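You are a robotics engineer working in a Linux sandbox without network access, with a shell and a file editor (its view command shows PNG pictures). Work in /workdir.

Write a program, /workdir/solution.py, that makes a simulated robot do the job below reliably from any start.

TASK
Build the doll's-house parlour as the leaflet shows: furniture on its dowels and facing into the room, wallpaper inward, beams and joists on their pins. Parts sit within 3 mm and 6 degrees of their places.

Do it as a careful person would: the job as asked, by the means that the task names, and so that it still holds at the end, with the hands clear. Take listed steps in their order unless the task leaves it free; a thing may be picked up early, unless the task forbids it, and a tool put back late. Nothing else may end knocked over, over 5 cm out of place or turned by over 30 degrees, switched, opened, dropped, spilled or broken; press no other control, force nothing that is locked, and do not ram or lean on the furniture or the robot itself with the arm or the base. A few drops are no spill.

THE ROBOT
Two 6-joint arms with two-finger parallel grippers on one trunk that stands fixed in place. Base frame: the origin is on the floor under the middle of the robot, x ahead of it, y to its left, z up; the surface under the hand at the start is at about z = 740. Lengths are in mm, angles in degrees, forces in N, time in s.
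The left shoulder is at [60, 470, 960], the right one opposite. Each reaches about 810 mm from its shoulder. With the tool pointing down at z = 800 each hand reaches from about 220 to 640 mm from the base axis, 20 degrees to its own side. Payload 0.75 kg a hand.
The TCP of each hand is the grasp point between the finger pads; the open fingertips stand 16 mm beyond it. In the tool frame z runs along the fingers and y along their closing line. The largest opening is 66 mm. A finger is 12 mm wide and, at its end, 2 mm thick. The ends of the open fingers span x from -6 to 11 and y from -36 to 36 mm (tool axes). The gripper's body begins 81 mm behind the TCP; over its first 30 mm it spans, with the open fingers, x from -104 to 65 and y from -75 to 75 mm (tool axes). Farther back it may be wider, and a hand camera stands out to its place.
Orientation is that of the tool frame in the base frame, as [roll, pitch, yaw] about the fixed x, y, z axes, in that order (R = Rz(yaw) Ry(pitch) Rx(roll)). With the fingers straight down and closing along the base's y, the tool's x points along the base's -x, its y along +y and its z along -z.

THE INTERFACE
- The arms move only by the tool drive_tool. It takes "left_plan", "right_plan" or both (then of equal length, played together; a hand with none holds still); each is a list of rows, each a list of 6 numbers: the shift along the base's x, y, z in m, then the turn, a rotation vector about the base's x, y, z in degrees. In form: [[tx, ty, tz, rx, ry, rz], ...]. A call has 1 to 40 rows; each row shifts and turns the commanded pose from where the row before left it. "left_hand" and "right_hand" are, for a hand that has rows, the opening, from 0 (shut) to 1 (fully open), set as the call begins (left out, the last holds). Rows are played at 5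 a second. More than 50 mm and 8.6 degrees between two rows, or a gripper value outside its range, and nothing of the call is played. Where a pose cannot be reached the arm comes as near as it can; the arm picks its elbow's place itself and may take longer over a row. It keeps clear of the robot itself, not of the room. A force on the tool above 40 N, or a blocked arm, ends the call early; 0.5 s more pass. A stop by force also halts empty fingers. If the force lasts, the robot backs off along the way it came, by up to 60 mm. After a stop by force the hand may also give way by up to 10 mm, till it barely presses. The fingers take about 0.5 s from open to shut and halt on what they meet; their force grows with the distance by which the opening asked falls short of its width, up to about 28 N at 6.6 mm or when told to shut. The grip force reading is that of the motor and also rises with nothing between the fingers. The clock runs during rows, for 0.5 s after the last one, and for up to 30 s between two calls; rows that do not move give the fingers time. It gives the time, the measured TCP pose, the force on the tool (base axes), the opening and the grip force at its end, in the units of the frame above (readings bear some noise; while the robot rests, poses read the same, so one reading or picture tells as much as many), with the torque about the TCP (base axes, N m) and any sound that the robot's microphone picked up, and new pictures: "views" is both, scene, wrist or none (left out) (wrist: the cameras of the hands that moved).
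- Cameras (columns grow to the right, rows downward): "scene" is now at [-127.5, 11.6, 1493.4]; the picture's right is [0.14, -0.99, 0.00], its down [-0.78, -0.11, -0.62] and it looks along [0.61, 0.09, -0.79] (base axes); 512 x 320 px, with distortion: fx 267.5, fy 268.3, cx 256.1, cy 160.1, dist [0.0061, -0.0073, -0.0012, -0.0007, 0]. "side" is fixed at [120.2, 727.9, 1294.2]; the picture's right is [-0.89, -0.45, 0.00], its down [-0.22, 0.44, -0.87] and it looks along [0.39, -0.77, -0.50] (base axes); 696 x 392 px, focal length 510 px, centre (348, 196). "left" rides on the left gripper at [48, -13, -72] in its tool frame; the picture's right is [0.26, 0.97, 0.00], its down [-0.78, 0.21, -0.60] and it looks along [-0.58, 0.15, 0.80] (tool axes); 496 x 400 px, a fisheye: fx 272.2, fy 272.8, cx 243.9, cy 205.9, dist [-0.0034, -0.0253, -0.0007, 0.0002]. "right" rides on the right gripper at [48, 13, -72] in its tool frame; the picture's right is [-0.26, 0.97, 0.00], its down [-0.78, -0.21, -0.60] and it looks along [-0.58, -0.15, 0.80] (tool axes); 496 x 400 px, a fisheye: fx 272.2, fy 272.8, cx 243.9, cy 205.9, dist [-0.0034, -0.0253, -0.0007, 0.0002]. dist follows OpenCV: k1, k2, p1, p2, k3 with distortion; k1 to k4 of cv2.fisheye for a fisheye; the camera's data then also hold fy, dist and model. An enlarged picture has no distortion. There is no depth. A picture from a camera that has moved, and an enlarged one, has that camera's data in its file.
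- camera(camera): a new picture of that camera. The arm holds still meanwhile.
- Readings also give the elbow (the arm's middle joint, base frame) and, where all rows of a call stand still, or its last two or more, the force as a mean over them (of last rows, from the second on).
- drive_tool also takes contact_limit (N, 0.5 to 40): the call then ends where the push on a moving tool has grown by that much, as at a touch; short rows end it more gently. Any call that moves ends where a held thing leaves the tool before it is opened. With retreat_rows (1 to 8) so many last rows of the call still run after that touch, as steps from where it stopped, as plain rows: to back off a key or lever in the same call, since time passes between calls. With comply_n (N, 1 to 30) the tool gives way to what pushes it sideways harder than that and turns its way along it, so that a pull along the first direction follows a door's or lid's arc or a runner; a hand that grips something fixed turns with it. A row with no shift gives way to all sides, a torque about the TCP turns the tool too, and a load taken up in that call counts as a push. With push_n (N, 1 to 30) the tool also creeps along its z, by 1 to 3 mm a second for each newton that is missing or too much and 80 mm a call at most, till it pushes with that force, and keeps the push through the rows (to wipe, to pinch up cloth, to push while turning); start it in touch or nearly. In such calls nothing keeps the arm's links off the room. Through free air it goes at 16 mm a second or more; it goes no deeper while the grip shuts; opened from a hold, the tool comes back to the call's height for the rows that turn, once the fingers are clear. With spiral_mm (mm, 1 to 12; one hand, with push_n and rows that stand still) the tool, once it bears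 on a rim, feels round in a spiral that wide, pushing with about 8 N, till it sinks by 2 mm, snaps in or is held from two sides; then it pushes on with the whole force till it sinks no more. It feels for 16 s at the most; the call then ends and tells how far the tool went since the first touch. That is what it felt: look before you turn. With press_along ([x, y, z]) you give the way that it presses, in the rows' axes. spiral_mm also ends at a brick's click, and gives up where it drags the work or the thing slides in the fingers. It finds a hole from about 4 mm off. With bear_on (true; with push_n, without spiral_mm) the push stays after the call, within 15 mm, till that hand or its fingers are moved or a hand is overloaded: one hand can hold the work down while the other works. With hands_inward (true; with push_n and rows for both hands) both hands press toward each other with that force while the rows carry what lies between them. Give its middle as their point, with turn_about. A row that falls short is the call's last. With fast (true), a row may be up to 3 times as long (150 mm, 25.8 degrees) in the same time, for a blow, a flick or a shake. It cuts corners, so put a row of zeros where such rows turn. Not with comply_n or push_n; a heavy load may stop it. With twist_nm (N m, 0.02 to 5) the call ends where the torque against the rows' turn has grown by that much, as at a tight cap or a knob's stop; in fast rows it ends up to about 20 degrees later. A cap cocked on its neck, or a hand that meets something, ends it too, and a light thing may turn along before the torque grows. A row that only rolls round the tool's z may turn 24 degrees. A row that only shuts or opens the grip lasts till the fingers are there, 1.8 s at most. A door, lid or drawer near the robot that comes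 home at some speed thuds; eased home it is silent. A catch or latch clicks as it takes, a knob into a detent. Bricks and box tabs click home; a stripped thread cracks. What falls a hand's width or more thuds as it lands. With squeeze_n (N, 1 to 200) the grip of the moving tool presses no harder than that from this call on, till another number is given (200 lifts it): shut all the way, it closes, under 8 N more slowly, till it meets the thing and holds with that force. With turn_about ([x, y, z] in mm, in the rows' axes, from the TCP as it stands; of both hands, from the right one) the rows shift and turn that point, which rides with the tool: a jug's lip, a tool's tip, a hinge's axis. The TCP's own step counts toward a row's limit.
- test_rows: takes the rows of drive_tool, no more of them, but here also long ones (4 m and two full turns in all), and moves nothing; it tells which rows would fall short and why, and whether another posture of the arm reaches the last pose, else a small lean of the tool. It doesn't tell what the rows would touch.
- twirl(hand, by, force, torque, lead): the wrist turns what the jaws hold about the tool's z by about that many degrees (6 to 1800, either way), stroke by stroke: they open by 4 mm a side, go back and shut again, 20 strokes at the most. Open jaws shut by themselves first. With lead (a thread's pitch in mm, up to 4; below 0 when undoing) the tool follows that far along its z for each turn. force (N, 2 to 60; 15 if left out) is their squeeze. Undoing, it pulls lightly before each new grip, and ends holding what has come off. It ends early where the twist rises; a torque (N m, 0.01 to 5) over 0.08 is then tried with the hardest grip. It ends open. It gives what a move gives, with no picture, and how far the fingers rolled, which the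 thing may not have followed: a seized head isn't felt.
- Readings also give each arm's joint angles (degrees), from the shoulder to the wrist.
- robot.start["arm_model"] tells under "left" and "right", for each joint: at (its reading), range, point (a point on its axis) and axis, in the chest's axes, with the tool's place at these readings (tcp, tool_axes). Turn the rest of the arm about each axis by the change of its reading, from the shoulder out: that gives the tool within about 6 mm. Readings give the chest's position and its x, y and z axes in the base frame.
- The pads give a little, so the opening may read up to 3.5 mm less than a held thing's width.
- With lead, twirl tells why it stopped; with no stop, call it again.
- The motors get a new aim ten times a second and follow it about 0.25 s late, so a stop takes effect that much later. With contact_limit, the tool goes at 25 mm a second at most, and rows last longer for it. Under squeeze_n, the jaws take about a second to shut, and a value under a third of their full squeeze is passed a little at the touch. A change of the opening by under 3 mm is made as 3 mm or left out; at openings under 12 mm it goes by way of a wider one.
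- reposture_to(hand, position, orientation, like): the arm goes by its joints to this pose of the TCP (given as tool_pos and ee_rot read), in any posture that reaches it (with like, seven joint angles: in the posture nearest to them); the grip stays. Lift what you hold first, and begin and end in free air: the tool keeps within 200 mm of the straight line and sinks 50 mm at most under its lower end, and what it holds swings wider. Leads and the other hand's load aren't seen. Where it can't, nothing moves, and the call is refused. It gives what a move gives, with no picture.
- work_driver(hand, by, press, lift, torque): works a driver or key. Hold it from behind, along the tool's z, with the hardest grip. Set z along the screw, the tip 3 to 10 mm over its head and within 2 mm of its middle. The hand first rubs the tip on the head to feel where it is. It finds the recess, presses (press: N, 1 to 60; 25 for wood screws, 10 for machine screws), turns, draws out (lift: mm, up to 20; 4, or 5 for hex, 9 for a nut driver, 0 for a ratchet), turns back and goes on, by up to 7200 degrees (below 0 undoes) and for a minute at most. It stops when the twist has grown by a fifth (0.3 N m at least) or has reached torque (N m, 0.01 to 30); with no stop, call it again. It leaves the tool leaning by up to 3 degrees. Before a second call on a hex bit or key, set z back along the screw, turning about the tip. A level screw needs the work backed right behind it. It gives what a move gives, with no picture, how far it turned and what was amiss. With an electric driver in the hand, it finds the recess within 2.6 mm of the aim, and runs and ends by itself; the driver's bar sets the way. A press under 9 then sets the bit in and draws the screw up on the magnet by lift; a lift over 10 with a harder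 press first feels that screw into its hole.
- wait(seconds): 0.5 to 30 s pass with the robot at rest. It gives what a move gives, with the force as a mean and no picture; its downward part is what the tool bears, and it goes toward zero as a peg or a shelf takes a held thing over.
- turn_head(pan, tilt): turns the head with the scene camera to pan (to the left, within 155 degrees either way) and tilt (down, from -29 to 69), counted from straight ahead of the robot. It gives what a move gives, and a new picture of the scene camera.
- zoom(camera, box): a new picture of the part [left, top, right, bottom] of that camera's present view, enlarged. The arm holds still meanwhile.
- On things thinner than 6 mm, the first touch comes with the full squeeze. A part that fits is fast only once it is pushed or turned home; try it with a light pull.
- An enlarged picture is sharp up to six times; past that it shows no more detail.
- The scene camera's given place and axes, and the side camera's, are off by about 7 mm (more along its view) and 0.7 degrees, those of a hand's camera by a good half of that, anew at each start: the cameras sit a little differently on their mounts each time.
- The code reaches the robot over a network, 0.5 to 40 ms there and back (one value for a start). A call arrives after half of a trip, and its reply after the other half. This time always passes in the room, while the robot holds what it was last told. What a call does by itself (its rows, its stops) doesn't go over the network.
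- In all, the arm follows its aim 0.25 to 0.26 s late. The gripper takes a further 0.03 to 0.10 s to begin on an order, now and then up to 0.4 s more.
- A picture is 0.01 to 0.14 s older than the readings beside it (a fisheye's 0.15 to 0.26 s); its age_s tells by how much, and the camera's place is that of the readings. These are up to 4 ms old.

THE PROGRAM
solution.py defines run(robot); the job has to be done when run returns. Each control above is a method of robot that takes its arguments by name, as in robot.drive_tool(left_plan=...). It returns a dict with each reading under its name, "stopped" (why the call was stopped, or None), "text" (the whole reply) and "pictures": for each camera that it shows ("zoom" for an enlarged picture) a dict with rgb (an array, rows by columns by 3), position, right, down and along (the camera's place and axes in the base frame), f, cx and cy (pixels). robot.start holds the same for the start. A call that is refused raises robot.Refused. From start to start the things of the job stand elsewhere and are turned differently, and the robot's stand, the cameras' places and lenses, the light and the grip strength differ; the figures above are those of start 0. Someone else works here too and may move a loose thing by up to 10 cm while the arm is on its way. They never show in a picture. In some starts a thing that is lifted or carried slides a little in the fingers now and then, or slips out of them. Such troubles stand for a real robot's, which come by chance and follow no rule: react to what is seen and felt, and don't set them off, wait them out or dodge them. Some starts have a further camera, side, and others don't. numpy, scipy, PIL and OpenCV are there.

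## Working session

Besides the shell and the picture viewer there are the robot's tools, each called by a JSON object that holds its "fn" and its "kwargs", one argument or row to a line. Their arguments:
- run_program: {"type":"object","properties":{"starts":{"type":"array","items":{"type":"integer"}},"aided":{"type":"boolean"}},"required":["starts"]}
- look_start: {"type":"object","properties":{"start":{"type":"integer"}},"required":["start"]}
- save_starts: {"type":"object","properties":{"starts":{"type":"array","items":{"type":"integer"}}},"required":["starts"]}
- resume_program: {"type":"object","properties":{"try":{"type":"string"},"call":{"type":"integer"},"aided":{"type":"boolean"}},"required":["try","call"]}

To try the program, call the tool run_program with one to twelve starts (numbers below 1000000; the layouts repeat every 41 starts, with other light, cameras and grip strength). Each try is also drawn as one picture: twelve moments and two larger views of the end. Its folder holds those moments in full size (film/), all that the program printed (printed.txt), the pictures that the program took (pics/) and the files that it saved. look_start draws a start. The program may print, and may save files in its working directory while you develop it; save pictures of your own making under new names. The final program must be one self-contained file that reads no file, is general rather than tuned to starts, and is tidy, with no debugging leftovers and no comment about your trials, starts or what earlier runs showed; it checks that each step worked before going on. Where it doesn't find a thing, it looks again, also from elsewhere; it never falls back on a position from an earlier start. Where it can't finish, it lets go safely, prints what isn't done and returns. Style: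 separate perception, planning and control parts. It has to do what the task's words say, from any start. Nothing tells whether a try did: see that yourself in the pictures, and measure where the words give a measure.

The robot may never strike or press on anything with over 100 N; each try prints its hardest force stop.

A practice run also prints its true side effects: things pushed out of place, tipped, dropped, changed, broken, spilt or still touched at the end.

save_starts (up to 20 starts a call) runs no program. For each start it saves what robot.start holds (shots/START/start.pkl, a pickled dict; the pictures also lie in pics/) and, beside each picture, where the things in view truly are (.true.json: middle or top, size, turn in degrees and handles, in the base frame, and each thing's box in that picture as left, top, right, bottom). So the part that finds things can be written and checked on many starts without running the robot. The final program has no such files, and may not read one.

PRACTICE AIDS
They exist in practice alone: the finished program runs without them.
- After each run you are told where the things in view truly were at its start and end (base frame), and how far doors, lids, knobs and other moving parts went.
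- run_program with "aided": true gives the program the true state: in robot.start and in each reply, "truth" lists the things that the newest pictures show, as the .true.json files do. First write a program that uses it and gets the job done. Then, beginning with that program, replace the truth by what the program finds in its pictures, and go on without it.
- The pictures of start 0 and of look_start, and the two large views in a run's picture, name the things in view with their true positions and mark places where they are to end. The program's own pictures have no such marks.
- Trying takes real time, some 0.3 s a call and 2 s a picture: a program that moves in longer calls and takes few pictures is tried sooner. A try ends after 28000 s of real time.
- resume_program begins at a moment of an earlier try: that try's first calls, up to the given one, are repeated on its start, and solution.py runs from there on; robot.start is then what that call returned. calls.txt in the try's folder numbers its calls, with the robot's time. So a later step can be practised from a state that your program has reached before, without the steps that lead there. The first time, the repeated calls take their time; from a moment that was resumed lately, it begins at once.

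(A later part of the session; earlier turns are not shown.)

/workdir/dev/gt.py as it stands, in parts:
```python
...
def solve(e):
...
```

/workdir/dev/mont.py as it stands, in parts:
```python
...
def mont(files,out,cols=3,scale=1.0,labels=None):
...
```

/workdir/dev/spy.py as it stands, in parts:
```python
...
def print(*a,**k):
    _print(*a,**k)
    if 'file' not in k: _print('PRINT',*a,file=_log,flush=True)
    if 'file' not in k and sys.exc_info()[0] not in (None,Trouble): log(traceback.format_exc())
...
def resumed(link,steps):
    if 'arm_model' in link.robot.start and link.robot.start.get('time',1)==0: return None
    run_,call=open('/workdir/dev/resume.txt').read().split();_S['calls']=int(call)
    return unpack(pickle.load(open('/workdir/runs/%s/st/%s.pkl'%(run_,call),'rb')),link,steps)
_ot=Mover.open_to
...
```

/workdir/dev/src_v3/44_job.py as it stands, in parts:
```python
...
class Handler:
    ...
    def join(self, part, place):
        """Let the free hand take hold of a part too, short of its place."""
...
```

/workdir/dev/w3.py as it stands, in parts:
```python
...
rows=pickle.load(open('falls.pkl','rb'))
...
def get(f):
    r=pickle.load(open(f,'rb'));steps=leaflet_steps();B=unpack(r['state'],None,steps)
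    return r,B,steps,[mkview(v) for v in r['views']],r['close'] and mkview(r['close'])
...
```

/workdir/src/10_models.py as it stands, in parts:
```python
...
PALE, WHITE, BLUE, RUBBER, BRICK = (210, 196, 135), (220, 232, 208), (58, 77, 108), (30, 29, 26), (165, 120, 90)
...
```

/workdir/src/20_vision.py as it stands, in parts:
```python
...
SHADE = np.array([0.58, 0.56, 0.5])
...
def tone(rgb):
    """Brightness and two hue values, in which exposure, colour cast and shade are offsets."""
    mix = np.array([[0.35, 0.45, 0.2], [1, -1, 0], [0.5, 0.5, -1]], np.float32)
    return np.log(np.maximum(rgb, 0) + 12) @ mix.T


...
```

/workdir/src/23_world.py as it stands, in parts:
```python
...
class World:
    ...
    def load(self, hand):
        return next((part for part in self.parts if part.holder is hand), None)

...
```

```bash
cd /workdir/dev; cat > w4.py <<'EOF'
from w3 import *
for k,f in enumerate(rows):
    r=pickle.load(open(f,'rb'));t=r['truth']
    d=os.path.dirname(f);n=int(os.path.basename(f)[:-4]);fish=[]
    for m in range(n+1,n+14):
        g='%s/%02d.pkl'%(d,m)
        if not os.path.exists(g): break
        q=pickle.load(open(g,'rb'))
        if not q['views'][0]['fisheye']: break
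        fish.append(m)
    print(k,f.replace('/workdir/runs/',''),r['kind'],t['centre'].round(),t['tilt'],t['yaw'],'fish',len(fish))
EOF
OMP_NUM_THREADS=1 python3 w4.py; cat /workdir/src/10_models.py | sed -n 1,178p
```

```text
0 044_start164/fall/01.pkl long wall [170. 128.  -1.] 96 -92.0 fish 0
1 044_start164/fall/02.pkl window wall [ 43. 264.  20.] 90 -46.0 fish 0
2 044_start164/fall/03.pkl window wall [-2. 98. 77.] 5 1.0 fish 12
3 044_start164/fall/68.pkl door wall [-86. 257.  18.] 90 -49.0 fish 12
4 044_start164/fall/81.pkl door wall [-39. 192.  14.] 90 -84.0 fish 12
5 044_start167/fall/01.pkl long wall [-86. 204.  47.] 54 -77.0 fish 2
6 044_start167/fall/20.pkl door wall [-49. 245.  26.] 92 -79.0 fish 0
7 044_start167/fall/21.pkl long wall [-74. 205.  20.] 88 -83.0 fish 2
8 044_start170/fall/01.pkl long wall [-376. -251. -747.] 89 -151.0 fish 3
9 044_start171/fall/01.pkl long wall [  4. 270.  53.] 11 -77.0 fish 3
10 044_start171/fall/35.pkl long wall [ 30. 271.  21.] 90 -85.0 fish 0
11 044_start171/fall/36.pkl window wall [-167.  -94.   14.] 90 76.0 fish 0
12 044_start171/fall/37.pkl door wall [ 21. 245.  26.] 89 -64.0 fish 0
13 044_start171/fall/38.pkl door wall [-240.  241. -748.] 90 -65.0 fish 6
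14 044_start172/fall/01.pkl long wall [ 80. 123.  58.] 12 -91.0 fish 12
15 044_start173/fall/01.pkl long wall [177. 206.  -2.] 95 -93.0 fish 3
16 044_start175/fall/01.pkl window wall [-3. 64. 25.] 88 89.0 fish 0
17 044_start175/fall/02.pkl door wall [-85. 149.  32.] 54 -153.0 fish 0
18 044_start177/fall/01.pkl long wall [ 58. 274.  54.] 44 -90.0 fish 12
19 044_start181/fall/01.pkl long wall [-105.  120.   42.] 41 -104.0 fish 12
20 044_start181/fall/25.pkl window wall [123. 299.  14.] 77 -163.0 fish 2
21 044_start181/fall/53.pkl long wall [-116.  119.   30.] 58 -129.0 fish 2
22 044_start188/fall/01.pkl long wall [177. 216.  -1.] 93 -122.0 fish 4
23 044_start188/fall/06.pkl window wall [158. 213.  11.] 98 -139.0 fish 0
24 044_start188/fall/07.pkl door wall [-75.  14.  21.] 86 -125.0 fish 0
25 044_start191/fall/01.pkl long wall [177. -38.  46.] 90 179.0 fish 12


# ======================================================================================
# Models. The kit frame has its origin under the middle of the parlour floor, on the mat,
# with x to the back of the room and y to its left. A part's own frame has x along its
# long side and its front towards -y, with the origin in the middle of its foot.
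# ======================================================================================

GREEN, BENCH, PINE, OAK, DARK = (98, 128, 108), (180, 160, 106), (164, 138, 88), (202, 165, 90), (78, 70, 58)
RUG, CREAM, BLACK, DOWEL, WALNUT = (164, 71, 63), (215, 208, 148), (18, 17, 14), (205, 188, 130), (98, 71, 46)
PALE, WHITE, BLUE, RUBBER, BRICK = (210, 196, 135), (220, 232, 208), (58, 77, 108), (30, 29, 26), (165, 120, 90)

FLOOR_TOP, BENCH_TOP = 18.0, -10.0
MAT_X, MAT_Y = (-190.0, 130.0), (-400.0, 400.0)
MAT_CORNERS = np.array(slab(0, MAT_X, MAT_Y))
BENCH_X, BENCH_Y = (-240.0, 560.0), 645.0
SOCKETS = [(x, y) for x in (65, -65) for y in (100, -100)]
POST_HEIGHT, WALL_HEIGHT, BEAM_HEIGHT = 110.0, 107.6, 9.5


def both(size):
    return np.array([-size, size], float)


def peg(x, y, z, radius, height, trust):
    return lathe(x, y, [(radius, z), (radius, z + height - 1.3), (radius - 0.9, z + height)], DOWEL, trust)


def patch(x, y, z, radius, colour):
    return lathe(x, y, [(radius, z), (radius, z + 0.05)], colour, 0.4)


def dial(x, y, z, radius, colour):
    return moved(patch(0, 0, 0, radius, colour), pose((x, y, z), turn(90 * X)))


def cushion(xs, ys, zs, bevel=1.5):
    spans = [(min(s), max(s)) for s in (xs, ys, zs)]
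    points = [p for k in range(3) for p in itertools.product(
        *[(low, high) if j == k else (low + bevel, high - bevel) for j, (low, high) in enumerate(spans)])]
    return Solid(points, BLUE, 0.6)


def mat_shape():
    lines = [[(x, MAT_Y[0], 0), (x, MAT_Y[1], 0)] for x in 50 * np.arange(-3, 4) - 30.55]
    lines += [[(MAT_X[0], y, 0), (MAT_X[1], y, 0)] for y in 50 * np.arange(-7, 8) - 0.42]
    return Shape([box((-190, 129.2), both(399.85), (-0.05, 0), GREEN),
                  box((-189.99, 129.19), both(399.84), (BENCH_TOP, -0.02), (150, 110, 60))], lines)


DOWELS = [(52, 74), (52, 48), (52, 18), (52, -18), (53, -63), (-18, 32), (-8.84, -34.63), (-19.16, -49.37)]


def floor_shape():
    top = FLOOR_TOP - 0.15
    solids = [box(both(83.1), both(118), (0, top), DARK), box(both(83.11), both(94.75), (top - 0.01, top + 0.02), OAK),
              box((-59.9, 19.8), (-76, 68.5), (top, top + 0.04), CREAM, 0.3),
              box((-58, 17.9), (-74.1, 66.6), (top, top + 0.06), RUG)]
    solids += [box(x + both(5.2), y + both(5.2), (top, top + 0.03), BLACK, 0.5) for x, y in SOCKETS]
    solids += [peg(x, y, top, 2.45, 6.6, 0.5) for x, y in DOWELS]
    for side in (-1, 1):
        solids += [box(side * np.array([84.1, 92]), both(60), (0, 7.5), PINE),
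                   box(both(50), side * np.array([119, 127]), (0, 7.5), PINE)]
    border = [(x, y, top + 0.06) for x, y in ((-49.6, -65.7), (9.5, -65.7), (9.5, 58.2), (-49.6, 58.2))]
    return Shape(solids, [(border[k], border[k - 1]) for k in range(4)])


def wall_rack_shape():
    solids = []
    for x, side in itertools.product((-45.1, 24.8, 94.8), (-1, 1)):
        xs = x + side * np.array([3, 9.9])
        solids.append(box(xs, 272 + both(55.8), (0, 5.3), PINE))
        solids += [box(xs, 272 + end + both(3.8), (5.3, 17.3), PINE) for end in (-50, 50)]
    return Shape(solids)


BENCH_SHAPE = Shape([box(BENCH_X, both(BENCH_Y), (-40, BENCH_TOP), BENCH, 1e-9)])
POST_RACK = Body("post rack", Shape([box(-145 + both(16), 272 + both(96), (0, 14), PINE)]))
RAILS = Body("rails", Shape([box((-45, 113.9), y + both(3.9), (0, 7.8), PINE) for y in (-330, -220.3)]))
FIXTURES = [Body("mat", mat_shape()), Body("floor", floor_shape()), Body("wall rack", wall_rack_shape()), POST_RACK, RAILS]


def fireplace_shape():
    return Shape([box(both(28), both(8.95), (0, 8.2), WHITE), box(both(28), both(8.95), (48.2, 51.8), WHITE),
                  box(both(26), (-4.9, 8.94), (38.2, 48.2), WHITE), box(both(16), (6.4, 8.93), (8.2, 38.2), (36, 36, 32))]
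                 + [box((16 * s, 26 * s), (-4.9, 8.94), (8.2, 38.2), WHITE) for s in (-1, 1)])


def dresser_shape():
    return Shape([box(both(23), both(8.9), (0, 36.1), PALE), box(both(23), (-1.8, 8.9), (36.1, 76.2), PALE),
                  box(both(23), (-4.85, 8.9), (76.2, 78.9), PALE),
                  box(both(22.9), (-1.82, -1.8), (36.1, 76.2), (125, 115, 75), 0.3)]
                 + [dial(x, -1.82, z, 5, WHITE) for x in (-14.5, 0, 14.5) for z in (47.5, 66)])


def clock_shape():
    return Shape([box(both(10.9), both(7.8), (0, 7.8), WALNUT), box(both(9.9), both(6.6), (7.8, 22), WALNUT),
                  box(both(7.4), (-5.2, 6.2), (22, 64.4), WALNUT), box(both(9.9), both(6.8), (64.4, 84.9), WALNUT),
                  dial(0, -6.8, 74.5, 7.6, WHITE)])


def armchair_shape():
    return Shape([box(both(16.85), both(15.85), (0, 9.2), WALNUT), cushion(both(11), (-15.75, 9.2), (7.7, 18.6)),
                  cushion(both(16.8), (9.2, 15.8), (7.7, 43.85))]
                 + [cushion((11 * s, 16.8 * s), (-15.75, 9.2), (7.7, 27.9)) for s in (-1, 1)])


def table_shape():
    return Shape([lathe(0, 0, [(13.65, 0), (13.65, 7.9)], WALNUT, sides=24), lathe(0, 0, [(5.6, 7.9), (5.6, 26)], WALNUT),
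                  lathe(0, 0, [(20.95, 26), (20.95, 33)], (108, 80, 56), sides=24)])


def post_shape():
    corners = [box((2.8 * a, 8.75 * a), (2.8 * b, 8.75 * b), (0, POST_HEIGHT + 0.01), WALNUT) for a in (-1, 1) for b in (-1, 1)]
    return Shape(corners + [box(both(4.85), both(4.85), (0, POST_HEIGHT), (68, 48, 31), 0.3), peg(0, 0, POST_HEIGHT, 3, 11, 1),
                            box(both(4.8), both(4.8), (-11, 0), WALNUT)])


def wall_shape(half, paper, *fittings):
    """A panel with paper and a dado on its front, and brickwork on its back."""
    xs = both(half + 0.01)
    return Shape([box(both(half), both(2), (0, WALL_HEIGHT), PALE), box(xs, (2, 2.02), (-0.01, WALL_HEIGHT + 0.01), BRICK),
                  box(xs, (-2.02, -2), (32.9, WALL_HEIGHT + 0.01), paper), box(xs, (-2.02, -2), (-0.01, 32.9), (205, 215, 190)),
                  *fittings])


def beam_shape():
    return Shape([box(both(108.8), both(9), (0, BEAM_HEIGHT), WALNUT)]
                 + [peg(x, 0, BEAM_HEIGHT, 2.35, 9.4, 0.6) for x in both(36)]
                 + [patch(x, 0, BEAM_HEIGHT, 3.6, (30, 24, 18)) for x in both(100)])


def joist_shape():
    return Shape([box(both(74), both(6.5), (0, 8.7), PALE)] + [patch(x, 0, 8.7, 2.95, (78, 66, 40)) for x in both(65)])


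SHAPES = {
    "fireplace": fireplace_shape(), "dresser": dresser_shape(), "clock": clock_shape(),
    "armchair": armchair_shape(), "table": table_shape(), "post": post_shape(),
    "long wall": wall_shape(94.35, (232, 222, 128), box(both(17.8), (-3.5, -2), (61.9, 87.6), (200, 165, 65), 0.5),
                            box(both(15.3), (-3.52, -2), (64.4, 85.1), (135, 175, 155), 0.4)),
    "door wall": wall_shape(59.25, (215, 166, 152), box(both(18.8), (-2.5, -2), (0.1, 82.5), (102, 88, 62)),
                            box(both(18.8), (2, 2.5), (0.1, 82.5), (104, 78, 48))),
    "window wall": wall_shape(59.25, (134, 177, 135), box(both(21.9), both(3.5), (34.2, 89.8), WHITE),
                              box(both(18.9), both(3.52), (37.7, 86.3), (125, 170, 195), 0.4)),
    "beam": beam_shape(), "joist": joist_shape(), "post rack": POST_RACK.shape, "rails": RAILS.shape}

TURNS = {"table": 24, "post": 4, "beam": 2, "joist": 2}
SYMMETRIES = {kind: np.array([upright(0, 0, 0, 360 * k / TURNS.get(kind, 1)) for k in range(TURNS.get(kind, 1))])
              for kind in SHAPES}


class Book(dict):
    """A table whose entries are worked out when first asked for."""

    def __init__(self, make):
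        super().__init__()
        self.make = make

    def __missing__(self, key):
        self[key] = self.make(key)
        return self[key]


def finger_shape(side, trust, grow=0.0):
    """One finger in the tool frame, with the hand shut."""
    wider = both(grow)
    tip = slab(16 + grow, wider + (-1.1, 8.9), wider + (-0.1, 1.4))
    knuckle = slab(-34, wider + (-18.7, 18.7), wider + (4.7, 23.4))
    root = (slab(-34.01, wider + (-19.7, 20.7), wider + (4.2, 25)) + slab(-46, wider + (-27, 30), wider + (4, 27))
            + slab(-56, wider + (-27, 30), wider + (4.5, 27)) + slab(-78, (-20, 20), wider + (5, 28)))
    return Shape([Solid(np.array(tip + knuckle) * (1, side, 1), RUBBER, trust),
                  Solid(np.array(root) * (1, side, 1), RUBBER, 0)])


FINGERS = {side: finger_shape(side, 1) for side in (-1, 1)}
FINGER_MASKS = {side: finger_shape(side, 0, 1.2) for side in (-1, 1)}
FULL_OPENING = 66.0
```

```bash
cd /workdir/dev; cat > w5.py <<'EOF'
from w3 import *
ims=[]
for k in (3,4,6,12,17,24,1,11,20,0,15,23):
    r,B,steps,views,close=get(rows[k])
    if close is None: continue
    im=close.rgb.clip(0,255).astype(np.uint8)[...,::-1].copy()
    cv2.putText(im,'%d tint %s'%(k,np.round(close.tint,2)),(5,20),0,0.55,(0,0,255),2)
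    cv2.imwrite('/tmp/w5_%d.png'%k,im);ims.append('/tmp/w5_%d.png'%k)
os.system('python3 mont.py /tmp/w5.png 3 0.9 '+' '.join(ims))
EOF
OMP_NUM_THREADS=1 python3 w5.py; sed -n 1,140p /workdir/src/20_vision.py
```

```text
# ======================================================================================
# Perception: pictures, and fitting models to their edges
# ======================================================================================

class View:
    """One picture with its lens, and the camera's pose."""

    def __init__(self, picture):
        axes = np.array([picture["right"], picture["down"], picture["along"]], float).T
        u, _, v = np.linalg.svd(axes)
        self.read_pose = pose(picture["position"], u @ v)
        self.pose = self.read_pose.copy()
        self.focal = np.array([picture["f"], picture.get("fy", picture["f"])], float)
        self.centre = np.array([picture["cx"], picture["cy"]], float)
        self.lens = np.array(picture.get("dist", np.zeros(5)), float)
        self.fisheye = picture.get("model") == "fisheye"
        self.rgb = np.asarray(picture["rgb"], np.float32)
        self.size = np.array(self.rgb.shape[1::-1])
        self.doubt, self.masks, self.tint = np.zeros((6, 6)), [], np.zeros(3)

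    def slack(self, pivot):
        """Covariance, about pivot, of how far a model there may seem off in this view alone."""
        line = pivot - self.pose[:3, 3]
        slack = repivot(self.doubt, self.pose[:3, 3], pivot) + spread_of(0.08 + 0.1 * np.linalg.norm(line) / self.focal[0], 0.12)
        slack[:3, :3] += np.outer(line, line) * 0.008 ** 2
        return slack

    def _bend(self, xy):
        """Lens distortion of ideal picture coordinates."""
        k, r2 = self.lens, (xy ** 2).sum(-1, keepdims=True)
        if self.fisheye:
            return xy * (1 + r2 * (k[0] + r2 * (k[1] + r2 * (k[2] + r2 * k[3]))))
        slant = k[[3, 2]]
        return (xy * (1 + r2 * (k[0] + r2 * (k[1] + r2 * k[4])))
                + 2 * xy * (xy @ slant)[..., None] + r2 * slant)

    def project(self, points):
        """Pixels of points; those behind the camera come out far outside the picture."""
        p = (np.asarray(points, float) - self.pose[:3, 3]) @ self.pose[:3, :3]
        r = np.hypot(p[..., :1], p[..., 1:2]) + 1e-9
        angle = np.arctan2(r, p[..., 2:])
        limit = 1.3 if self.fisheye or not self.lens.any() else 0.95
        xy = p[..., :2] / r * (angle if self.fisheye else np.tan(np.minimum(angle, limit)))
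        return np.where(angle < limit, self._bend(xy) * self.focal + self.centre, -1e4)

    def rays(self, pixels):
        seen = (np.asarray(pixels, float) - self.centre) / self.focal
        xy = seen.copy()
        for _ in range(8 if self.lens.any() else 0):
            xy = np.clip(xy + seen - self._bend(xy), -2, 2)
        if self.fisheye:
            angle = np.linalg.norm(xy, axis=-1, keepdims=True) + 1e-9
            local = np.concatenate([xy / angle * np.sin(angle), np.cos(angle)], -1)
        else:
            local = unit(np.concatenate([xy, np.ones_like(xy[..., :1])], -1))
        return local @ self.pose[:3, :3].T

    def inside(self, pixels, margin=4):
        ok = ((pixels > margin) & (pixels < self.size - 1 - margin)).all(-1)
        if self.fisheye:
            ok &= np.linalg.norm((pixels - self.centre) / self.focal, axis=-1) < 0.98
        return ok

    def sample(self, pixels, image=None):
        pixels = pixels.astype(np.float32)
        return cv2.remap(self.rgb if image is None else image, pixels[..., 0], pixels[..., 1],
                         cv2.INTER_LINEAR, borderMode=cv2.BORDER_REPLICATE)

    def balance(self, bodies):
        """Estimate exposure and colour cast from the known bodies in view, from the mat if it shows."""
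        grid = np.stack(np.meshgrid(*[np.arange(6.0, n, 10) for n in self.size]), -1)
        hits = Hits(bodies, self.pose[:3, 3], self.rays(grid.reshape(-1, 2)))
        known = self.inside(grid).ravel() & (hits.body >= 0) & (hits.trust > 0)
        for chosen in (known, known & (hits.albedo == GREEN).all(1)):
            if chosen.sum() > 16:
                self.tint = np.median((tone(self.sample(grid)).reshape(-1, 3) - tone(hits.colour))[chosen], 0)


SHADE = np.array([0.58, 0.56, 0.5])


class Hits:
    """What rays from one point meet first among some bodies."""

    def __init__(self, bodies, origin, rays):
        count = len(rays)
        nearness, self.trust = np.zeros(count), np.ones(count)
        self.body, self.face = np.full(count, -1), np.full(count, -1)
        self.normal, self.albedo = np.zeros((count, 3)), np.full((count, 3), np.nan)
        for index, body in enumerate(bodies):
            shape, R = body.shape, body.pose[:3, :3]
            towards = body.middle - origin
            reach = towards @ towards - shape.radius ** 2
            chosen = np.flatnonzero(rays @ towards > np.sqrt(reach)) if reach > 0 else np.arange(count)
            if not len(chosen):
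                continue
            near, face = shape.cast((origin - body.pose[:3, 3]) @ R, rays[chosen] @ R)
            first = near > nearness[chosen]
            chosen, face = chosen[first], face[first]
            nearness[chosen], self.body[chosen], self.face[chosen] = near[first], index, face
            self.normal[chosen] = shape.planes[face, :3] @ R.T
            self.albedo[chosen], self.trust[chosen] = shape.colours[face], shape.trust[face]
        self.distance = 1 / np.maximum(nearness, 1e-6)
        self.colour = self.albedo * (SHADE + (1 - SHADE) * np.maximum(self.normal[:, 2:], 0))


def tone(rgb):
    """Brightness and two hue values, in which exposure, colour cast and shade are offsets."""
    mix = np.array([[0.35, 0.45, 0.2], [1, -1, 0], [0.5, 0.5, -1]], np.float32)
    return np.log(np.maximum(rgb, 0) + 12) @ mix.T


def resemblance(tones, colours):
    """From 0 to 1: how well tones match colours that may lie in bright light or in deep shade."""
    light = tone(colours)[..., :1]
    lit = np.maximum(np.exp(tones[..., :1]) - 12, 1) / (np.exp(light) - 12)
    hue = (tones - tone(colours * lit))[..., 1:]
    excess = np.maximum(np.abs(tones[..., 0] - light[..., 0] + 0.2) - 0.35, 0)
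    return np.exp(-0.5 * ((excess / 0.45) ** 2 + (hue[..., 0] / 0.085) ** 2 + ((hue[..., 1] - hue[..., 0]) / 0.11) ** 2))


class Outline:
    """Points on the visible edges of some bodies, with how each edge should look in a view.

    Sameness is how far the points of one edge err together, and so count for less.
    """

    def __init__(self, view, bodies, others=(), spacing=4.0, most=1200, sameness=0.0):
        self.view, eye = view, view.pose[:3, 3]
        found = [self._candidates(index, body, spacing) for index, body in enumerate(bodies)]
        points, tangents, owner, trust, is_line, source = (np.concatenate(c) for c in zip(*found))
        pixels = view.project(points)
        keep = np.flatnonzero(view.inside(pixels))
        keep = keep[np.unique(np.linspace(0, len(keep) - 1, min(len(keep), 3 * most)).astype(int))]
        points, tangents, pixels, is_line = points[keep], tangents[keep], pixels[keep], is_line[keep]
        along = unit(view.project(points + 0.05 * tangents) - pixels)
        across = along[:, ::-1] * (1, -1)
        offsets = np.array([-2.6, -0.5, 0.5, 2.6])
```

View /tmp/w5.png

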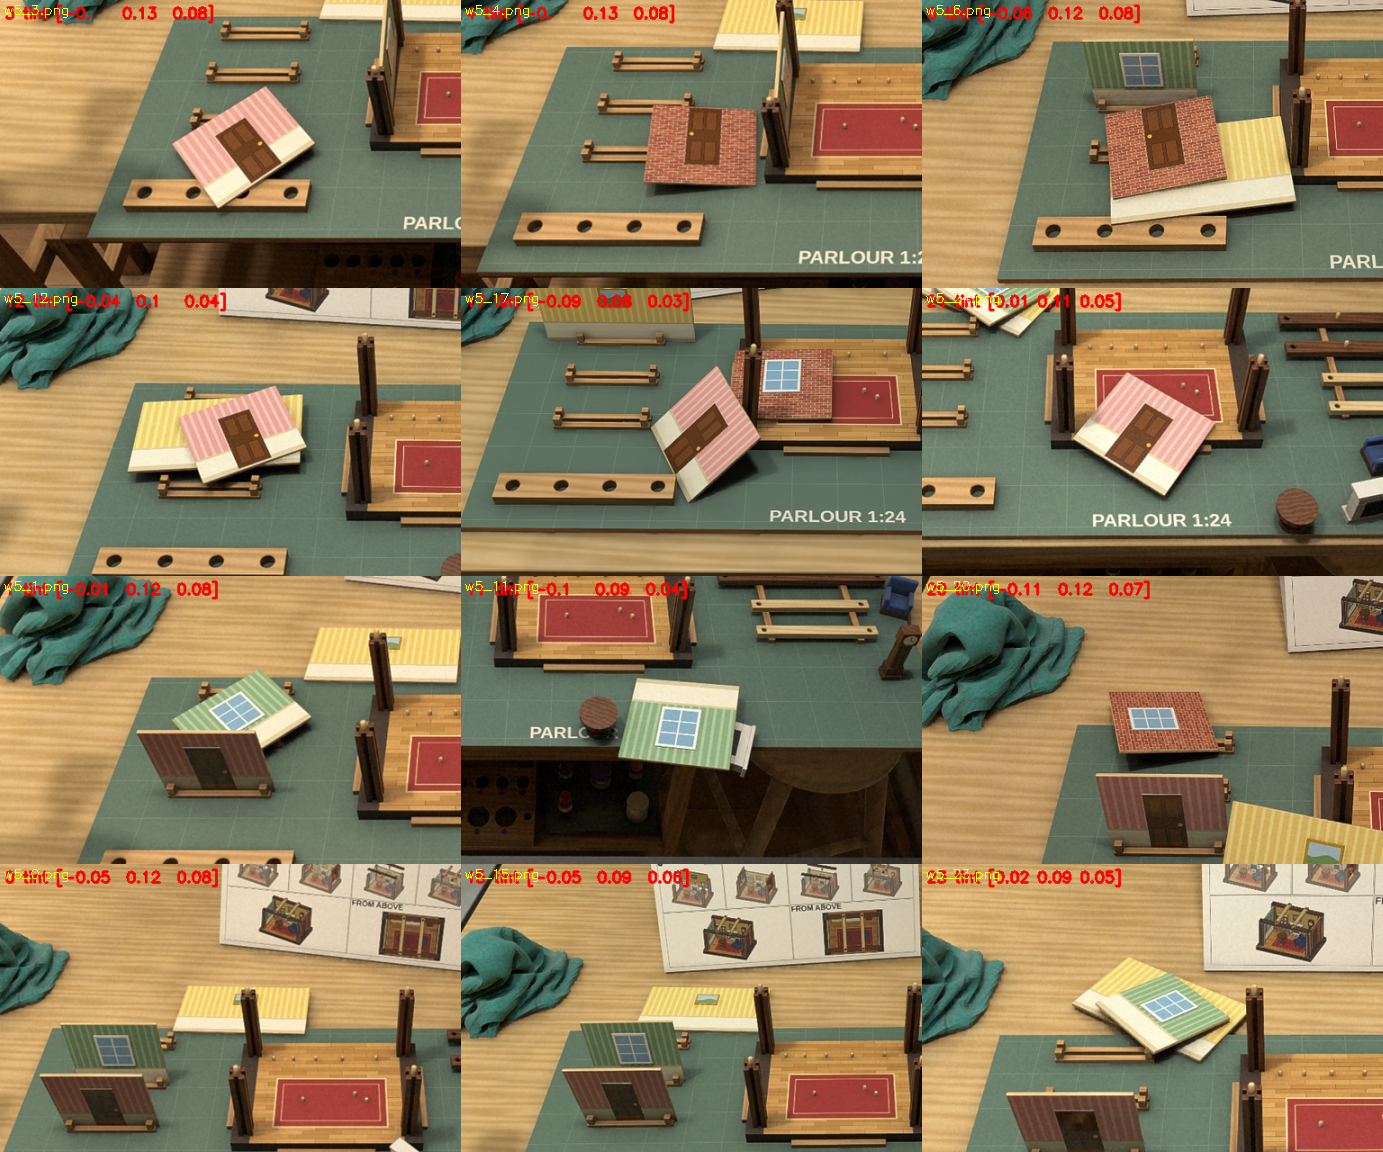

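```bash
cd /workdir/dev; cat > w6.py <<'EOF'
from w3 import *
M=np.array([[0.35, 0.45, 0.2], [1, -1, 0], [0.5, 0.5, -1]])
def col(v,x,y,r=5):
    p=v.rgb[int(y/0.9)-r:int(y/0.9)+r+1,int(x/0.9)-r:int(x/0.9)+r+1].reshape(-1,3).mean(0)
    t=tone(p)-v.tint
    return p.round(),(np.exp(np.linalg.solve(M,t))-12).round(),t.round(2)
for k,pts in {3:dict(pink=(205,145),pink2=(270,112),door=(243,140),dado=(293,148)),12:dict(pink=(205,135),door=(240,140),dado=(290,152),yel=(150,135)),17:dict(pink=(250,100),door=(235,145),dado=(275,160)),24:dict(pink=(200,110),door=(215,150),dado=(235,185)),4:dict(brick=(205,150),door=(243,135)),1:dict(pink=(170,170),door=(208,190),green=(200,140))}.items():
    r,B,steps,views,close=get(rows[k])
    for n,(x,y) in pts.items(): print(k,n,*col(close,x,y))
for c in ((215,166,152),(102,88,62),(205,215,190),BRICK,(104,78,48),(232,222,128),(134,177,135)): print(c,tone(np.array(c)).round(2),tone(np.array(c)*SHADE).round(2))
EOF
OMP_NUM_THREADS=1 python3 w6.py
```

```text
3 pink [248. 183. 164.] [227. 192. 175.] [5.36 0.16 0.16]
3 pink2 [244. 179. 160.] [224. 188. 171.] [5.34 0.17 0.17]
3 door [117.  68.  35.] [107.  72.  38.] [4.45 0.35 0.68]
3 dado [251. 238. 201.] [230. 249. 215.] [ 5.51 -0.08  0.1 ]
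12 pink [242. 181. 164.] [235. 195. 176.] [5.37 0.18 0.19]
12 door [112.  65.  33.] [108.  71.  36.] [4.44 0.37 0.73]
12 dado [251. 242. 210.] [244. 260. 224.] [ 5.56 -0.06  0.11]
12 yel [247. 219. 126.] [240. 236. 135.] [5.42 0.02 0.53]
17 pink [219. 165. 150.] [229. 188. 170.] [5.35 0.18 0.19]
17 door [92. 55. 29.] [97. 64. 34.] [4.35 0.35 0.69]
17 dado [217. 163. 148.] [226. 186. 168.] [5.33 0.18 0.19]
24 pink [247. 190. 174.] [229. 197. 180.] [5.37 0.14 0.16]
24 door [116.  72.  45.] [107.  75.  47.] [4.5  0.31 0.55]
24 dado [254. 253. 226.] [235. 261. 233.] [ 5.55 -0.1   0.06]
4 brick [189. 119.  89.] [173. 125.  95.] [4.98 0.3  0.39]
4 door [108.  63.  32.] [99. 67. 35.] [4.38 0.34 0.69]
1 pink [85. 55. 41.] [79. 59. 45.] [4.3  0.25 0.34]
1 door [42. 35. 24.] [38. 37. 26.] [3.85 0.02 0.26]
1 green [168. 192. 142.] [156. 202. 152.] [ 5.23 -0.24  0.14]
(215, 166, 152) [5.25 0.24 0.2 ] [4.71 0.26 0.31]
(102, 88, 62) [4.59 0.13 0.37] [4.1  0.15 0.43]
(205, 215, 190) [ 5.39 -0.05  0.09] [ 4.84 -0.01  0.21]
(165, 120, 90) [4.93 0.29 0.4 ] [4.41 0.31 0.48]
(104, 78, 48) [4.51 0.25 0.53] [4.02 0.26 0.57]
(232, 222, 128) [5.37 0.04 0.53] [4.82 0.07 0.62]
(134, 177, 135) [ 5.1  -0.26  0.12] [ 4.57 -0.21  0.23]
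```

```bash
cd /workdir/dev; cat rec.py; cat bench.py | head -60; cat state.py; ls ../runs | tail -40; ls ../runs/043_start131 ../runs/043_start131/pics | head -40; df -h /workdir | tail -1
```

```text
# ---------------- records for offline tuning (with the truth, when aided) ----------------
os.makedirs('rec',exist_ok=True);_S['truth']={};_S['rec']=0;_S['learn']=[]
def _kind(t): return next((v for n,v in KINDS.items() if n in t['name']),None)
def _tr(r,st,s,control,**k):
    for t in r.get('truth') or []:
        if 'O' not in _S: break
        _S['truth'].setdefault(_S['calls'],[]).append(t)
    if 'O' not in _S and r.get('truth'):
        if os.path.exists('/workdir/dev/origin.txt') and _S['calls']>12: _S['O']=np.loadtxt('/workdir/dev/origin.txt')
        c=[t for t in r['truth'] if 'clock' in t['name']]
        if c and _S['calls']<12: _S['O']=np.array([round((c[0]['centre'][0]+92)/10)*10,round((c[0]['centre'][1]+352)/10)*10,750.]);log('ORIGIN',_S['O'])
_wrap(Link,'call',_tr)
def true_of(part):
    bp=_S['B'].world.bench.pose;cen=lambda t:apply(bp,t['centre']-_S['O'])
    for c in range(_S['calls'],_S['calls']-3,-1):
        ts=[t for t in _S['truth'].get(c,[]) if _kind(t)==part.name]
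        if ts:
            t=min(ts,key=lambda t:np.linalg.norm(cen(t)-part.middle))
            if np.linalg.norm(cen(t)-part.middle)<45 or c==_S['calls']-2: return dict(centre=cen(t),yaw=t['yaw'],tilt=t['tilt'],age=_S['calls']-c)
def tdesc(part):
    t=true_of(part)
    return '' if t is None else 'ERR %s tilt %.0f/%d yaw %.0f/%d'%((part.middle-t['centre']).round(1),lean_of(part.pose),t['tilt'],yaw_of(part.pose),t['yaw'])
_MASKS={id(s):('f',k) for k,s in FINGER_MASKS.items()}|{id(s):('p',k) for k,s in PALM_MASKS.items()}|{id(s):('l',k) for k,s in LINK_MASKS.items()}
def _vd(v): return {**v.__dict__,'rgb':v.rgb.astype(np.uint8),'masks':[(_MASKS[id(m.shape)],m.pose) for m in v.masks]}
def _snap(part,views):
    d=pack(_S['B'],_S['steps']);d['head']={**d['head'],'rgb':None};d['lenses']=[l and {**l,'rgb':None} for l in d['lenses']]
    return pickle.dumps(dict(state=d,index=_S['B'].world.parts.index(part),views=[_vd(v) for v in views],call=_S['calls']))
def _save(st,part,**k):
    _S['rec']+=1;d=pickle.loads(st);d.update(k,after=part.pose,truth=true_of(part));pickle.dump(d,open('rec/%03d.pkl'%_S['rec'],'wb'));return _S['rec']
def _loc(r,st,s,p,views,doubt,rivals=(),flips=False):
    t=true_of(p);bad=t is not None and t['age']<2 and (np.linalg.norm(p.middle-t['centre'])>2.5 or abs(lean_of(p.pose)-t['tilt'])>3.5)
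    if bad or not r.clear: log('   rec%d'%_save(st,p,what='locate',doubt=doubt,rivals=rivals,flips=flips),p.name,'BAD'*int(bad),'' if r.clear else 'ABSENT' if r.absent else 'faint')
_wrap(Finder,'locate',_loc,lambda s,p,views,*a,**k:_snap(p,views))
def _gn(r,st,s,ps,views):
    for p in r: log('   rec%d'%_save(_snap(p,views),p,what='gone'),p.name,'GONE',tdesc(p))
_wrap(Finder,'gone',_gn)
# bench.py TAG [kinds...] : perturb the true poses and run locate
from gt import *
from multiprocessing import Pool
if os.path.exists('/workdir/dev/patch.py') and not os.environ.get('NOPATCH'): exec(open('/workdir/dev/patch.py').read())
I=index();G=pickle.load(open(GT,'rb'))
def setup(f,mode):
    e=I[f];d,B,p,views=rec(e['run'],e['start'],e['n']);true=G[f]['pose'];rng=np.random.default_rng(e['n']*7+e['start']+mode)
    if p.holder:
        tool=B.world.tool(p.holder);pad=apply(tool,PAD);A=tool[:3,:3]
        tw=np.r_[A@(rng.normal(size=3)*(0.8,0.4,0.8)),A@(rng.normal(size=3)*(0.7,1.2,0.7))]
        if mode==1:
            dn=-Z+A[:,1]*A[2,1];k=rng.integers(3)
            tw+=-np.r_[dn*rng.uniform(3,9)*(k!=1),A[:,1]*rng.uniform(5,18)*rng.choice([-1,1])*(k!=0)]
        p.pose=motion(tw,pad)@true;B.world.attach(p,p.holder)
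    else:
        p.pose=motion(rng.normal(size=6)*(1.3,1.3,0.4,0.5,0.5,2)*(1+mode*0.7),apply(true,p.shape.middle))@true
    return d,B,p,views,true
def run_one(d,B,p,views):
    if 'bench_locate' in globals(): return bench_locate(d,B,p,views)
    if p.holder:
        tool=B.world.tool(p.holder);slide=2
        rivals=[motion(np.r_[back*tool[:3,2]-drop*Z,angle*tool[:3,1]],apply(tool,PAD))@p.pose for angle in (0,-8,8,-17,17,-28,28) for back,drop in ((0,0),(6,0),(0,5),(0,10))][1:]
        return B.finder.locate(p,views,B.handler._in_fingers(p.holder,slide,p.middle),rivals)
    return B.finder.locate(p,views,STANDING,flips=True)
def one(a):
    f,mode=a;d,B,p,views,true=setup(f,mode);e0=difference(p.name,p.pose,true);t=time.time();s=run_one(d,B,p,views)
    return dict(f=f,mode=mode,kind=p.name,held=bool(p.holder),nv=len(views),e0=e0,err=difference(p.name,p.pose,true),score=s,pose=p.pose,t=time.time()-t)
def report(R):
    def line(x):
        e=np.array([r['err'] for r in x]);return 'n%3d med %.1f p75 %.1f p90 %.1f >3:%2d >6:%2d'%(len(x),*np.percentile(e,[50,75,90]),(e>3).sum(),(e>6).sum()) if len(x) else ''
    for kind in SHAPES:
        x=[r for r in R if r['kind']==kind]
        if x: print('%-11s'%kind,' | '.join(line([r for r in x if r['mode']==m]) for m in (0,1)))
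    for name,sel in (('free',lambda r:not r['held']),('held2',lambda r:r['held'] and r['nv']<3),('held3',lambda r:r['held'] and r['nv']>2)):
        print('%-11s'%name,' | '.join(line([r for r in R if sel(r) and r['mode']==m]) for m in (0,1)))
    print('time',np.mean([r['t'] for r in R]))
if __name__=='__main__':
    kinds=sys.argv[2:];fs=[f for f,e in I.items() if G.get(f) and G[f]['share'] and (not kinds or any(k in e['kind'] for k in kinds))]
    fs=fs[::int(os.environ.get('STEP',2))]
    with Pool(2) as P: R=P.map(one,[(f,m) for f in fs for m in (0,1)],4)
    pickle.dump(R,open('/workdir/dev/bench_%s.pkl'%sys.argv[1],'wb'));report(R)

# ---------------- dump and restore of the program's state ----------------
def pack(B,steps):
    w=B.world;places=[p for s in steps for p in s];vd=lambda v:{k:x for k,x in v.__dict__.items() if k not in('masks',)}
    return dict(reck=w.reckoning.__dict__,hands=[{k:x for k,x in h.__dict__.items() if k!='link'} for h in w.hands],
      parts=[dict(name=p.name,pose=p.pose,holds=[{**h.__dict__,'hand':h.hand.name} for h in [p.hold] if h],place=places.index(p.place) if p.place else None) for p in w.parts],
      bench=w.bench.pose,failures=[B.planner.failures[h] for h in w.hands],
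      head=vd(B.eyes.head_view),mounts=[B.eyes.mounts.get(h) for h in w.hands],lenses=[vd(B.eyes.lenses[h]) if h in B.eyes.lenses else None for h in w.hands])
def unpack(d,link,steps):
    def mk(cls,x): o=cls.__new__(cls);o.__dict__.update(x);return o
    hands=[mk(Hand,{**h,'link':link}) for h in d['hands']];w=World(d['reck']['first_kit'],hands);w.reckoning.__dict__.update(d['reck'])
    places=[p for s in steps for p in s];w.bench.pose=d.get('bench',np.eye(4))
    for x in d['parts']:
        p=Part(x['name'],x['pose']);byname={h.name:h for h in hands}
        if 'holds' in x: p.hold=next((Hold(byname[h['hand']],h['grasp'],h['width'],h['weakness']) for h in x['holds']),None)
        elif x['holder']: p.hold=Hold(byname[x['holder']],inverse(x['grip']),x['hold']['width'],x['hold']['weakness'])
        p.place=None if x['place'] is None else places[x['place']]
        if p.place: p.place.part=p
        w.parts.append(p)
    e=Eyes(link,w,mk(View,{**d['head'],'masks':[]}))
    for h,m,l in zip(hands,d['mounts'],d['lenses']):
        if l: e.mounts[h],e.lenses[h]=m,mk(View,{**l,'masks':[]})
    if link: link.listeners+=[h.read for h in hands]+[w.refresh]
    B=Builder(w,e);B.planner.failures=dict(zip(hands,d.get('failures',[[],[]])))
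    return B
038_start69
039_start56
040_start56
041_start100
041_start101
041_start103
041_start82
041_start83
041_start85
041_start86
041_start88
041_start89
041_start91
041_start95
041_start96
042_start95
043_start125
043_start130
043_start131
043_start132
043_start136
043_start138
043_start143
043_start145
043_start146
043_start147
043_start150
043_start151
044_start164
044_start166
044_start167
044_start170
044_start171
044_start172
044_start173
044_start175
044_start177
044_start181
044_start188
044_start191
../runs/043_start131:
calls.txt
drives.pkl
film
film.png
log.txt
ov
pics
printed.txt
rec
solution.py
st

../runs/043_start131/pics:
000_left.json
000_left.png
000_right.json
000_right.png
000_scene.json
000_scene.png
000_side.json
000_side.png
003_scene.json
003_scene.png
004_zoom.json
004_zoom.png
005_zoom.json
005_zoom.png
006_zoom.json
006_zoom.png
007_zoom.json
007_zoom.png
008_zoom.json
008_zoom.png
009_zoom.json
009_zoom.png
010_zoom.json
010_zoom.png
011_zoom.json
011_zoom.png
/dev/vda        252G   41G   41G  50% /
```

```bash
cd /workdir/dev; head -12 ../runs/043_start131/calls.txt | cut -c1-200; cat ../runs/043_start131/pics/004_zoom.json | head -c 600; echo; sed -n 1,60p ../src/40_hand.py; sed -n 1,111p ../src/23_world.py
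```

```text
1 1.8 s reposture_to
2 3.5 s reposture_to
3 4.7 s turn_head
4 5.0 s zoom
5 5.1 s zoom
6 5.1 s zoom
7 7.6 s zoom
8 7.7 s zoom
9 7.7 s zoom
10 8.7 s zoom
11 11.2 s zoom
12 19.2 s zoom
{"position": [-121.0, 0.0, 1501.6], "right": [0.0004, -1.0, 0.0], "down": [-0.7208, -0.0003, -0.6932], "along": [0.6932, 0.0003, -0.7208], "f": 469.8, "cx": 268.2, "cy": 89.3, "age_s": 0.053}


# ======================================================================================
# Control: one arm
# ======================================================================================

class Trouble(Exception):
    """A step did not go as planned."""


# Besides troubles, a fit or a hull may fail on a picture or a pose that makes no sense.
MISHAPS = (Trouble, ValueError, IndexError, ArithmeticError, RuntimeError, cv2.error)
STILL = [0.0] * 6


class Hand:
    """Drives one arm, making up for its joints' sag and friction."""

    SOFTNESS = np.array([1, 1, 1, 2.5, 1.5, 1.5])

    def __init__(self, link, name):
        self.link, self.name, self.side = link, name, SIDES[name]
        self.command, self.heading = None, np.zeros(6)
        self.slack = np.zeros((6, 2))
        self.slack_doubt = np.tile(np.diag([0.15, 0.07]) ** 2, (6, 1, 1))
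        self.read(link.robot.start)

    def read(self, reply):
        """Take the joint angles, refined by the finer reading of the tool's pose."""
        q = np.delete(np.array(reply[self.name + "_joint angles"], float), 2)
        self.read_tool = pose(reply[self.name + "_tool_pos"], Rotation.from_euler(
            "xyz", reply[self.name + "_ee_rot"], degrees=True).as_matrix())
        weight = np.array([12, 12, 12, 20, 20, 20])
        J = joint_motions(self.side, q, self.read_tool[:3, 3]) * weight[:, None]
        miss = gap(forward(self.side, q), self.read_tool) * weight
        self.q = q + np.linalg.solve(J.T @ J + 20 ** 2 * np.eye(6), J.T @ miss)
        self.opening, self.pinching = float(reply[self.name + "_opening"]), reply[self.name + "_gripper_force"] > 5

    def _lead(self, q, heading):
        """How far the command has to lie beyond each joint to keep it moving that way (0: to rest)."""
        levers = gravity_levers(self.side, q)
        sag = levers @ (1.0, 0.55, 0.2) + levers[:, 2] * (0, 0, 0, 0.3, 0.1, 0)
        friction = np.array([0.34, 0.05 + 0.57 * abs(sag[1]), 0.33, 0.13, 0.13, 0.28])
        return -sag + heading * (friction + self.slack[:, 1])

    def _pressing(self, q):
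        """The change of the command, for each mm of depth, by which a blocked tool presses straight down."""
        levers = joint_motions(self.side, q, forward(self.side, q)[:3, 3])[2]
        return -self.SOFTNESS * levers / (self.SOFTNESS @ levers ** 2)

    def learn(self, start, goal):
        """Update the estimates of the command and of the friction by how far a move fell short."""
        miss, travel = (goal - self.q) * (np.abs(self.q - start) > 0.04), np.linalg.norm(self.q - start)
        self.slack_doubt[:, 0, 0] += (0.002 * min(travel, 60)) ** 2 + 0.02 ** 2
        self.slack_doubt[:, 1, 1] += (0.0006 * min(travel, 60)) ** 2
        h = np.c_[np.ones(6), self.heading] * np.abs(self.heading)[:, None]
        ph = np.einsum("jab,jb->ja", self.slack_doubt, h)
        gain = ph / ((ph * h).sum(1) + 0.08 ** 2)[:, None]
        self.slack_doubt -= gain[:, :, None] * ph[:, None]
        self.slack[:, 1] = np.clip(self.slack[:, 1] + gain[:, 1] * miss, -0.12, 0.3)


class Hold:
    """A hand's grasp on a part, as the tool's pose in the part's frame.

    Approach and gape are the tool's pose and its opening just before the fingers shut.
    """

    def __init__(self, hand, grasp, width, weakness, scoop=None):
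        self.hand, self.grasp, self.width, self.weakness = hand, grasp, width, weakness
        self.approach, self.gape = (grasp, self.opening) if scoop is None else (scoop, SCOOP_GAPE)

    @property
    def opening(self):
        return min(self.width + PLAY, FULL_OPENING)

    @property
    def gripping(self):
        return self.hand.opening > 0.8


class Part(Body):
    """A loose part: where it is, how it is held, and which place it fills."""

    def __init__(self, kind, at):
        super().__init__(kind, SHAPES[kind], at)
        self.hold, self.place = None, None
        self.feet = np.array([(x, 0, self.shape.low[2]) for x in (self.shape.low[0], self.shape.high[0])])

    @property
    def holder(self):
        return self.hold and self.hold.hand

    @property
    def corners(self):
        return apply(self.pose, self.shape.points)

    @property
    def on_bench(self):
        return self.corners[:, 2].min() < BENCH_TOP / 2


class World:
    """What is known of the bench and the arms, in the kit frame. The mat can slide, so the bench has a pose too."""

    def __init__(self, kit, hands):
        self.reckoning, self.hands, self.parts = Reckoning(kit), hands, []
        self.bench = Body("bench", BENCH_SHAPE)
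        self.fixtures = FIXTURES + [self.bench]

    def shift_kit(self, M):
        """Take in that the mat has slid by a motion, with all that is on it."""
        self.reckoning.shift_kit(M)
        for thing in [self.bench] + [part for part in self.parts if part.on_bench]:
            thing.pose = inverse(M) @ thing.pose
        self.refresh()

    def tool(self, hand):
        return self.reckoning.tool(hand.side, hand.q)

    def links(self, hand):
        bend, shift = self.reckoning.errors(hand.side, hand.q)
        return inverse(self.reckoning.kit) @ pose(shift) @ link_poses(hand.side, hand.q + bend)

    def other(self, hand):
        return next(h for h in self.hands if h is not hand)

    def load(self, hand):
        return next((part for part in self.parts if part.holder is hand), None)

    def held(self):
        return [part for part in self.parts if part.hold]

    def loose(self):
        return [part for part in self.parts if not part.hold and not part.place]

    def besides(self, *things):
        """The fixtures and the parts, but for some."""
        return [thing for thing in self.fixtures + self.parts if thing not in things]

    def vacant(self, slot):
        return all(np.linalg.norm(gap(slot, part.pose)[:3] * (1, 0.4, 1)) > 15 for part in self.parts)

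    def unseat(self, part):
        if part.place:
            part.place.part, part.place = None, None

    def forget(self, part):
        self.unseat(part)
        self.parts.remove(part)

    def refresh(self, _reply=None):
        for hand in self.hands:
            self.reckoning.arrive(hand.side, hand.q)
        for part in self.held():
            part.pose = self.tool(part.holder) @ inverse(part.hold.grasp)

    def put(self, part, at):
        """Give a part a new pose. If it is held, it rides with the hand from there on."""
        part.pose = at
        if part.hold:
            part.hold.grasp = inverse(at) @ self.tool(part.holder)

    def finger_masks(self, hand, tool=None):
        tool = self.tool(hand) if tool is None else tool
        return [Body("finger", FINGER_MASKS[s], tool @ pose((0, s * hand.opening / 2, 0))) for s in (-1, 1)]

    def arm_masks(self, hand):
        links = self.links(hand)
        return (self.finger_masks(hand) + [Body("palm", PALM_MASKS[hand.side], links[5])]
                + [Body("link", shape, links[k]) for k, shape in LINK_MASKS.items()])
```

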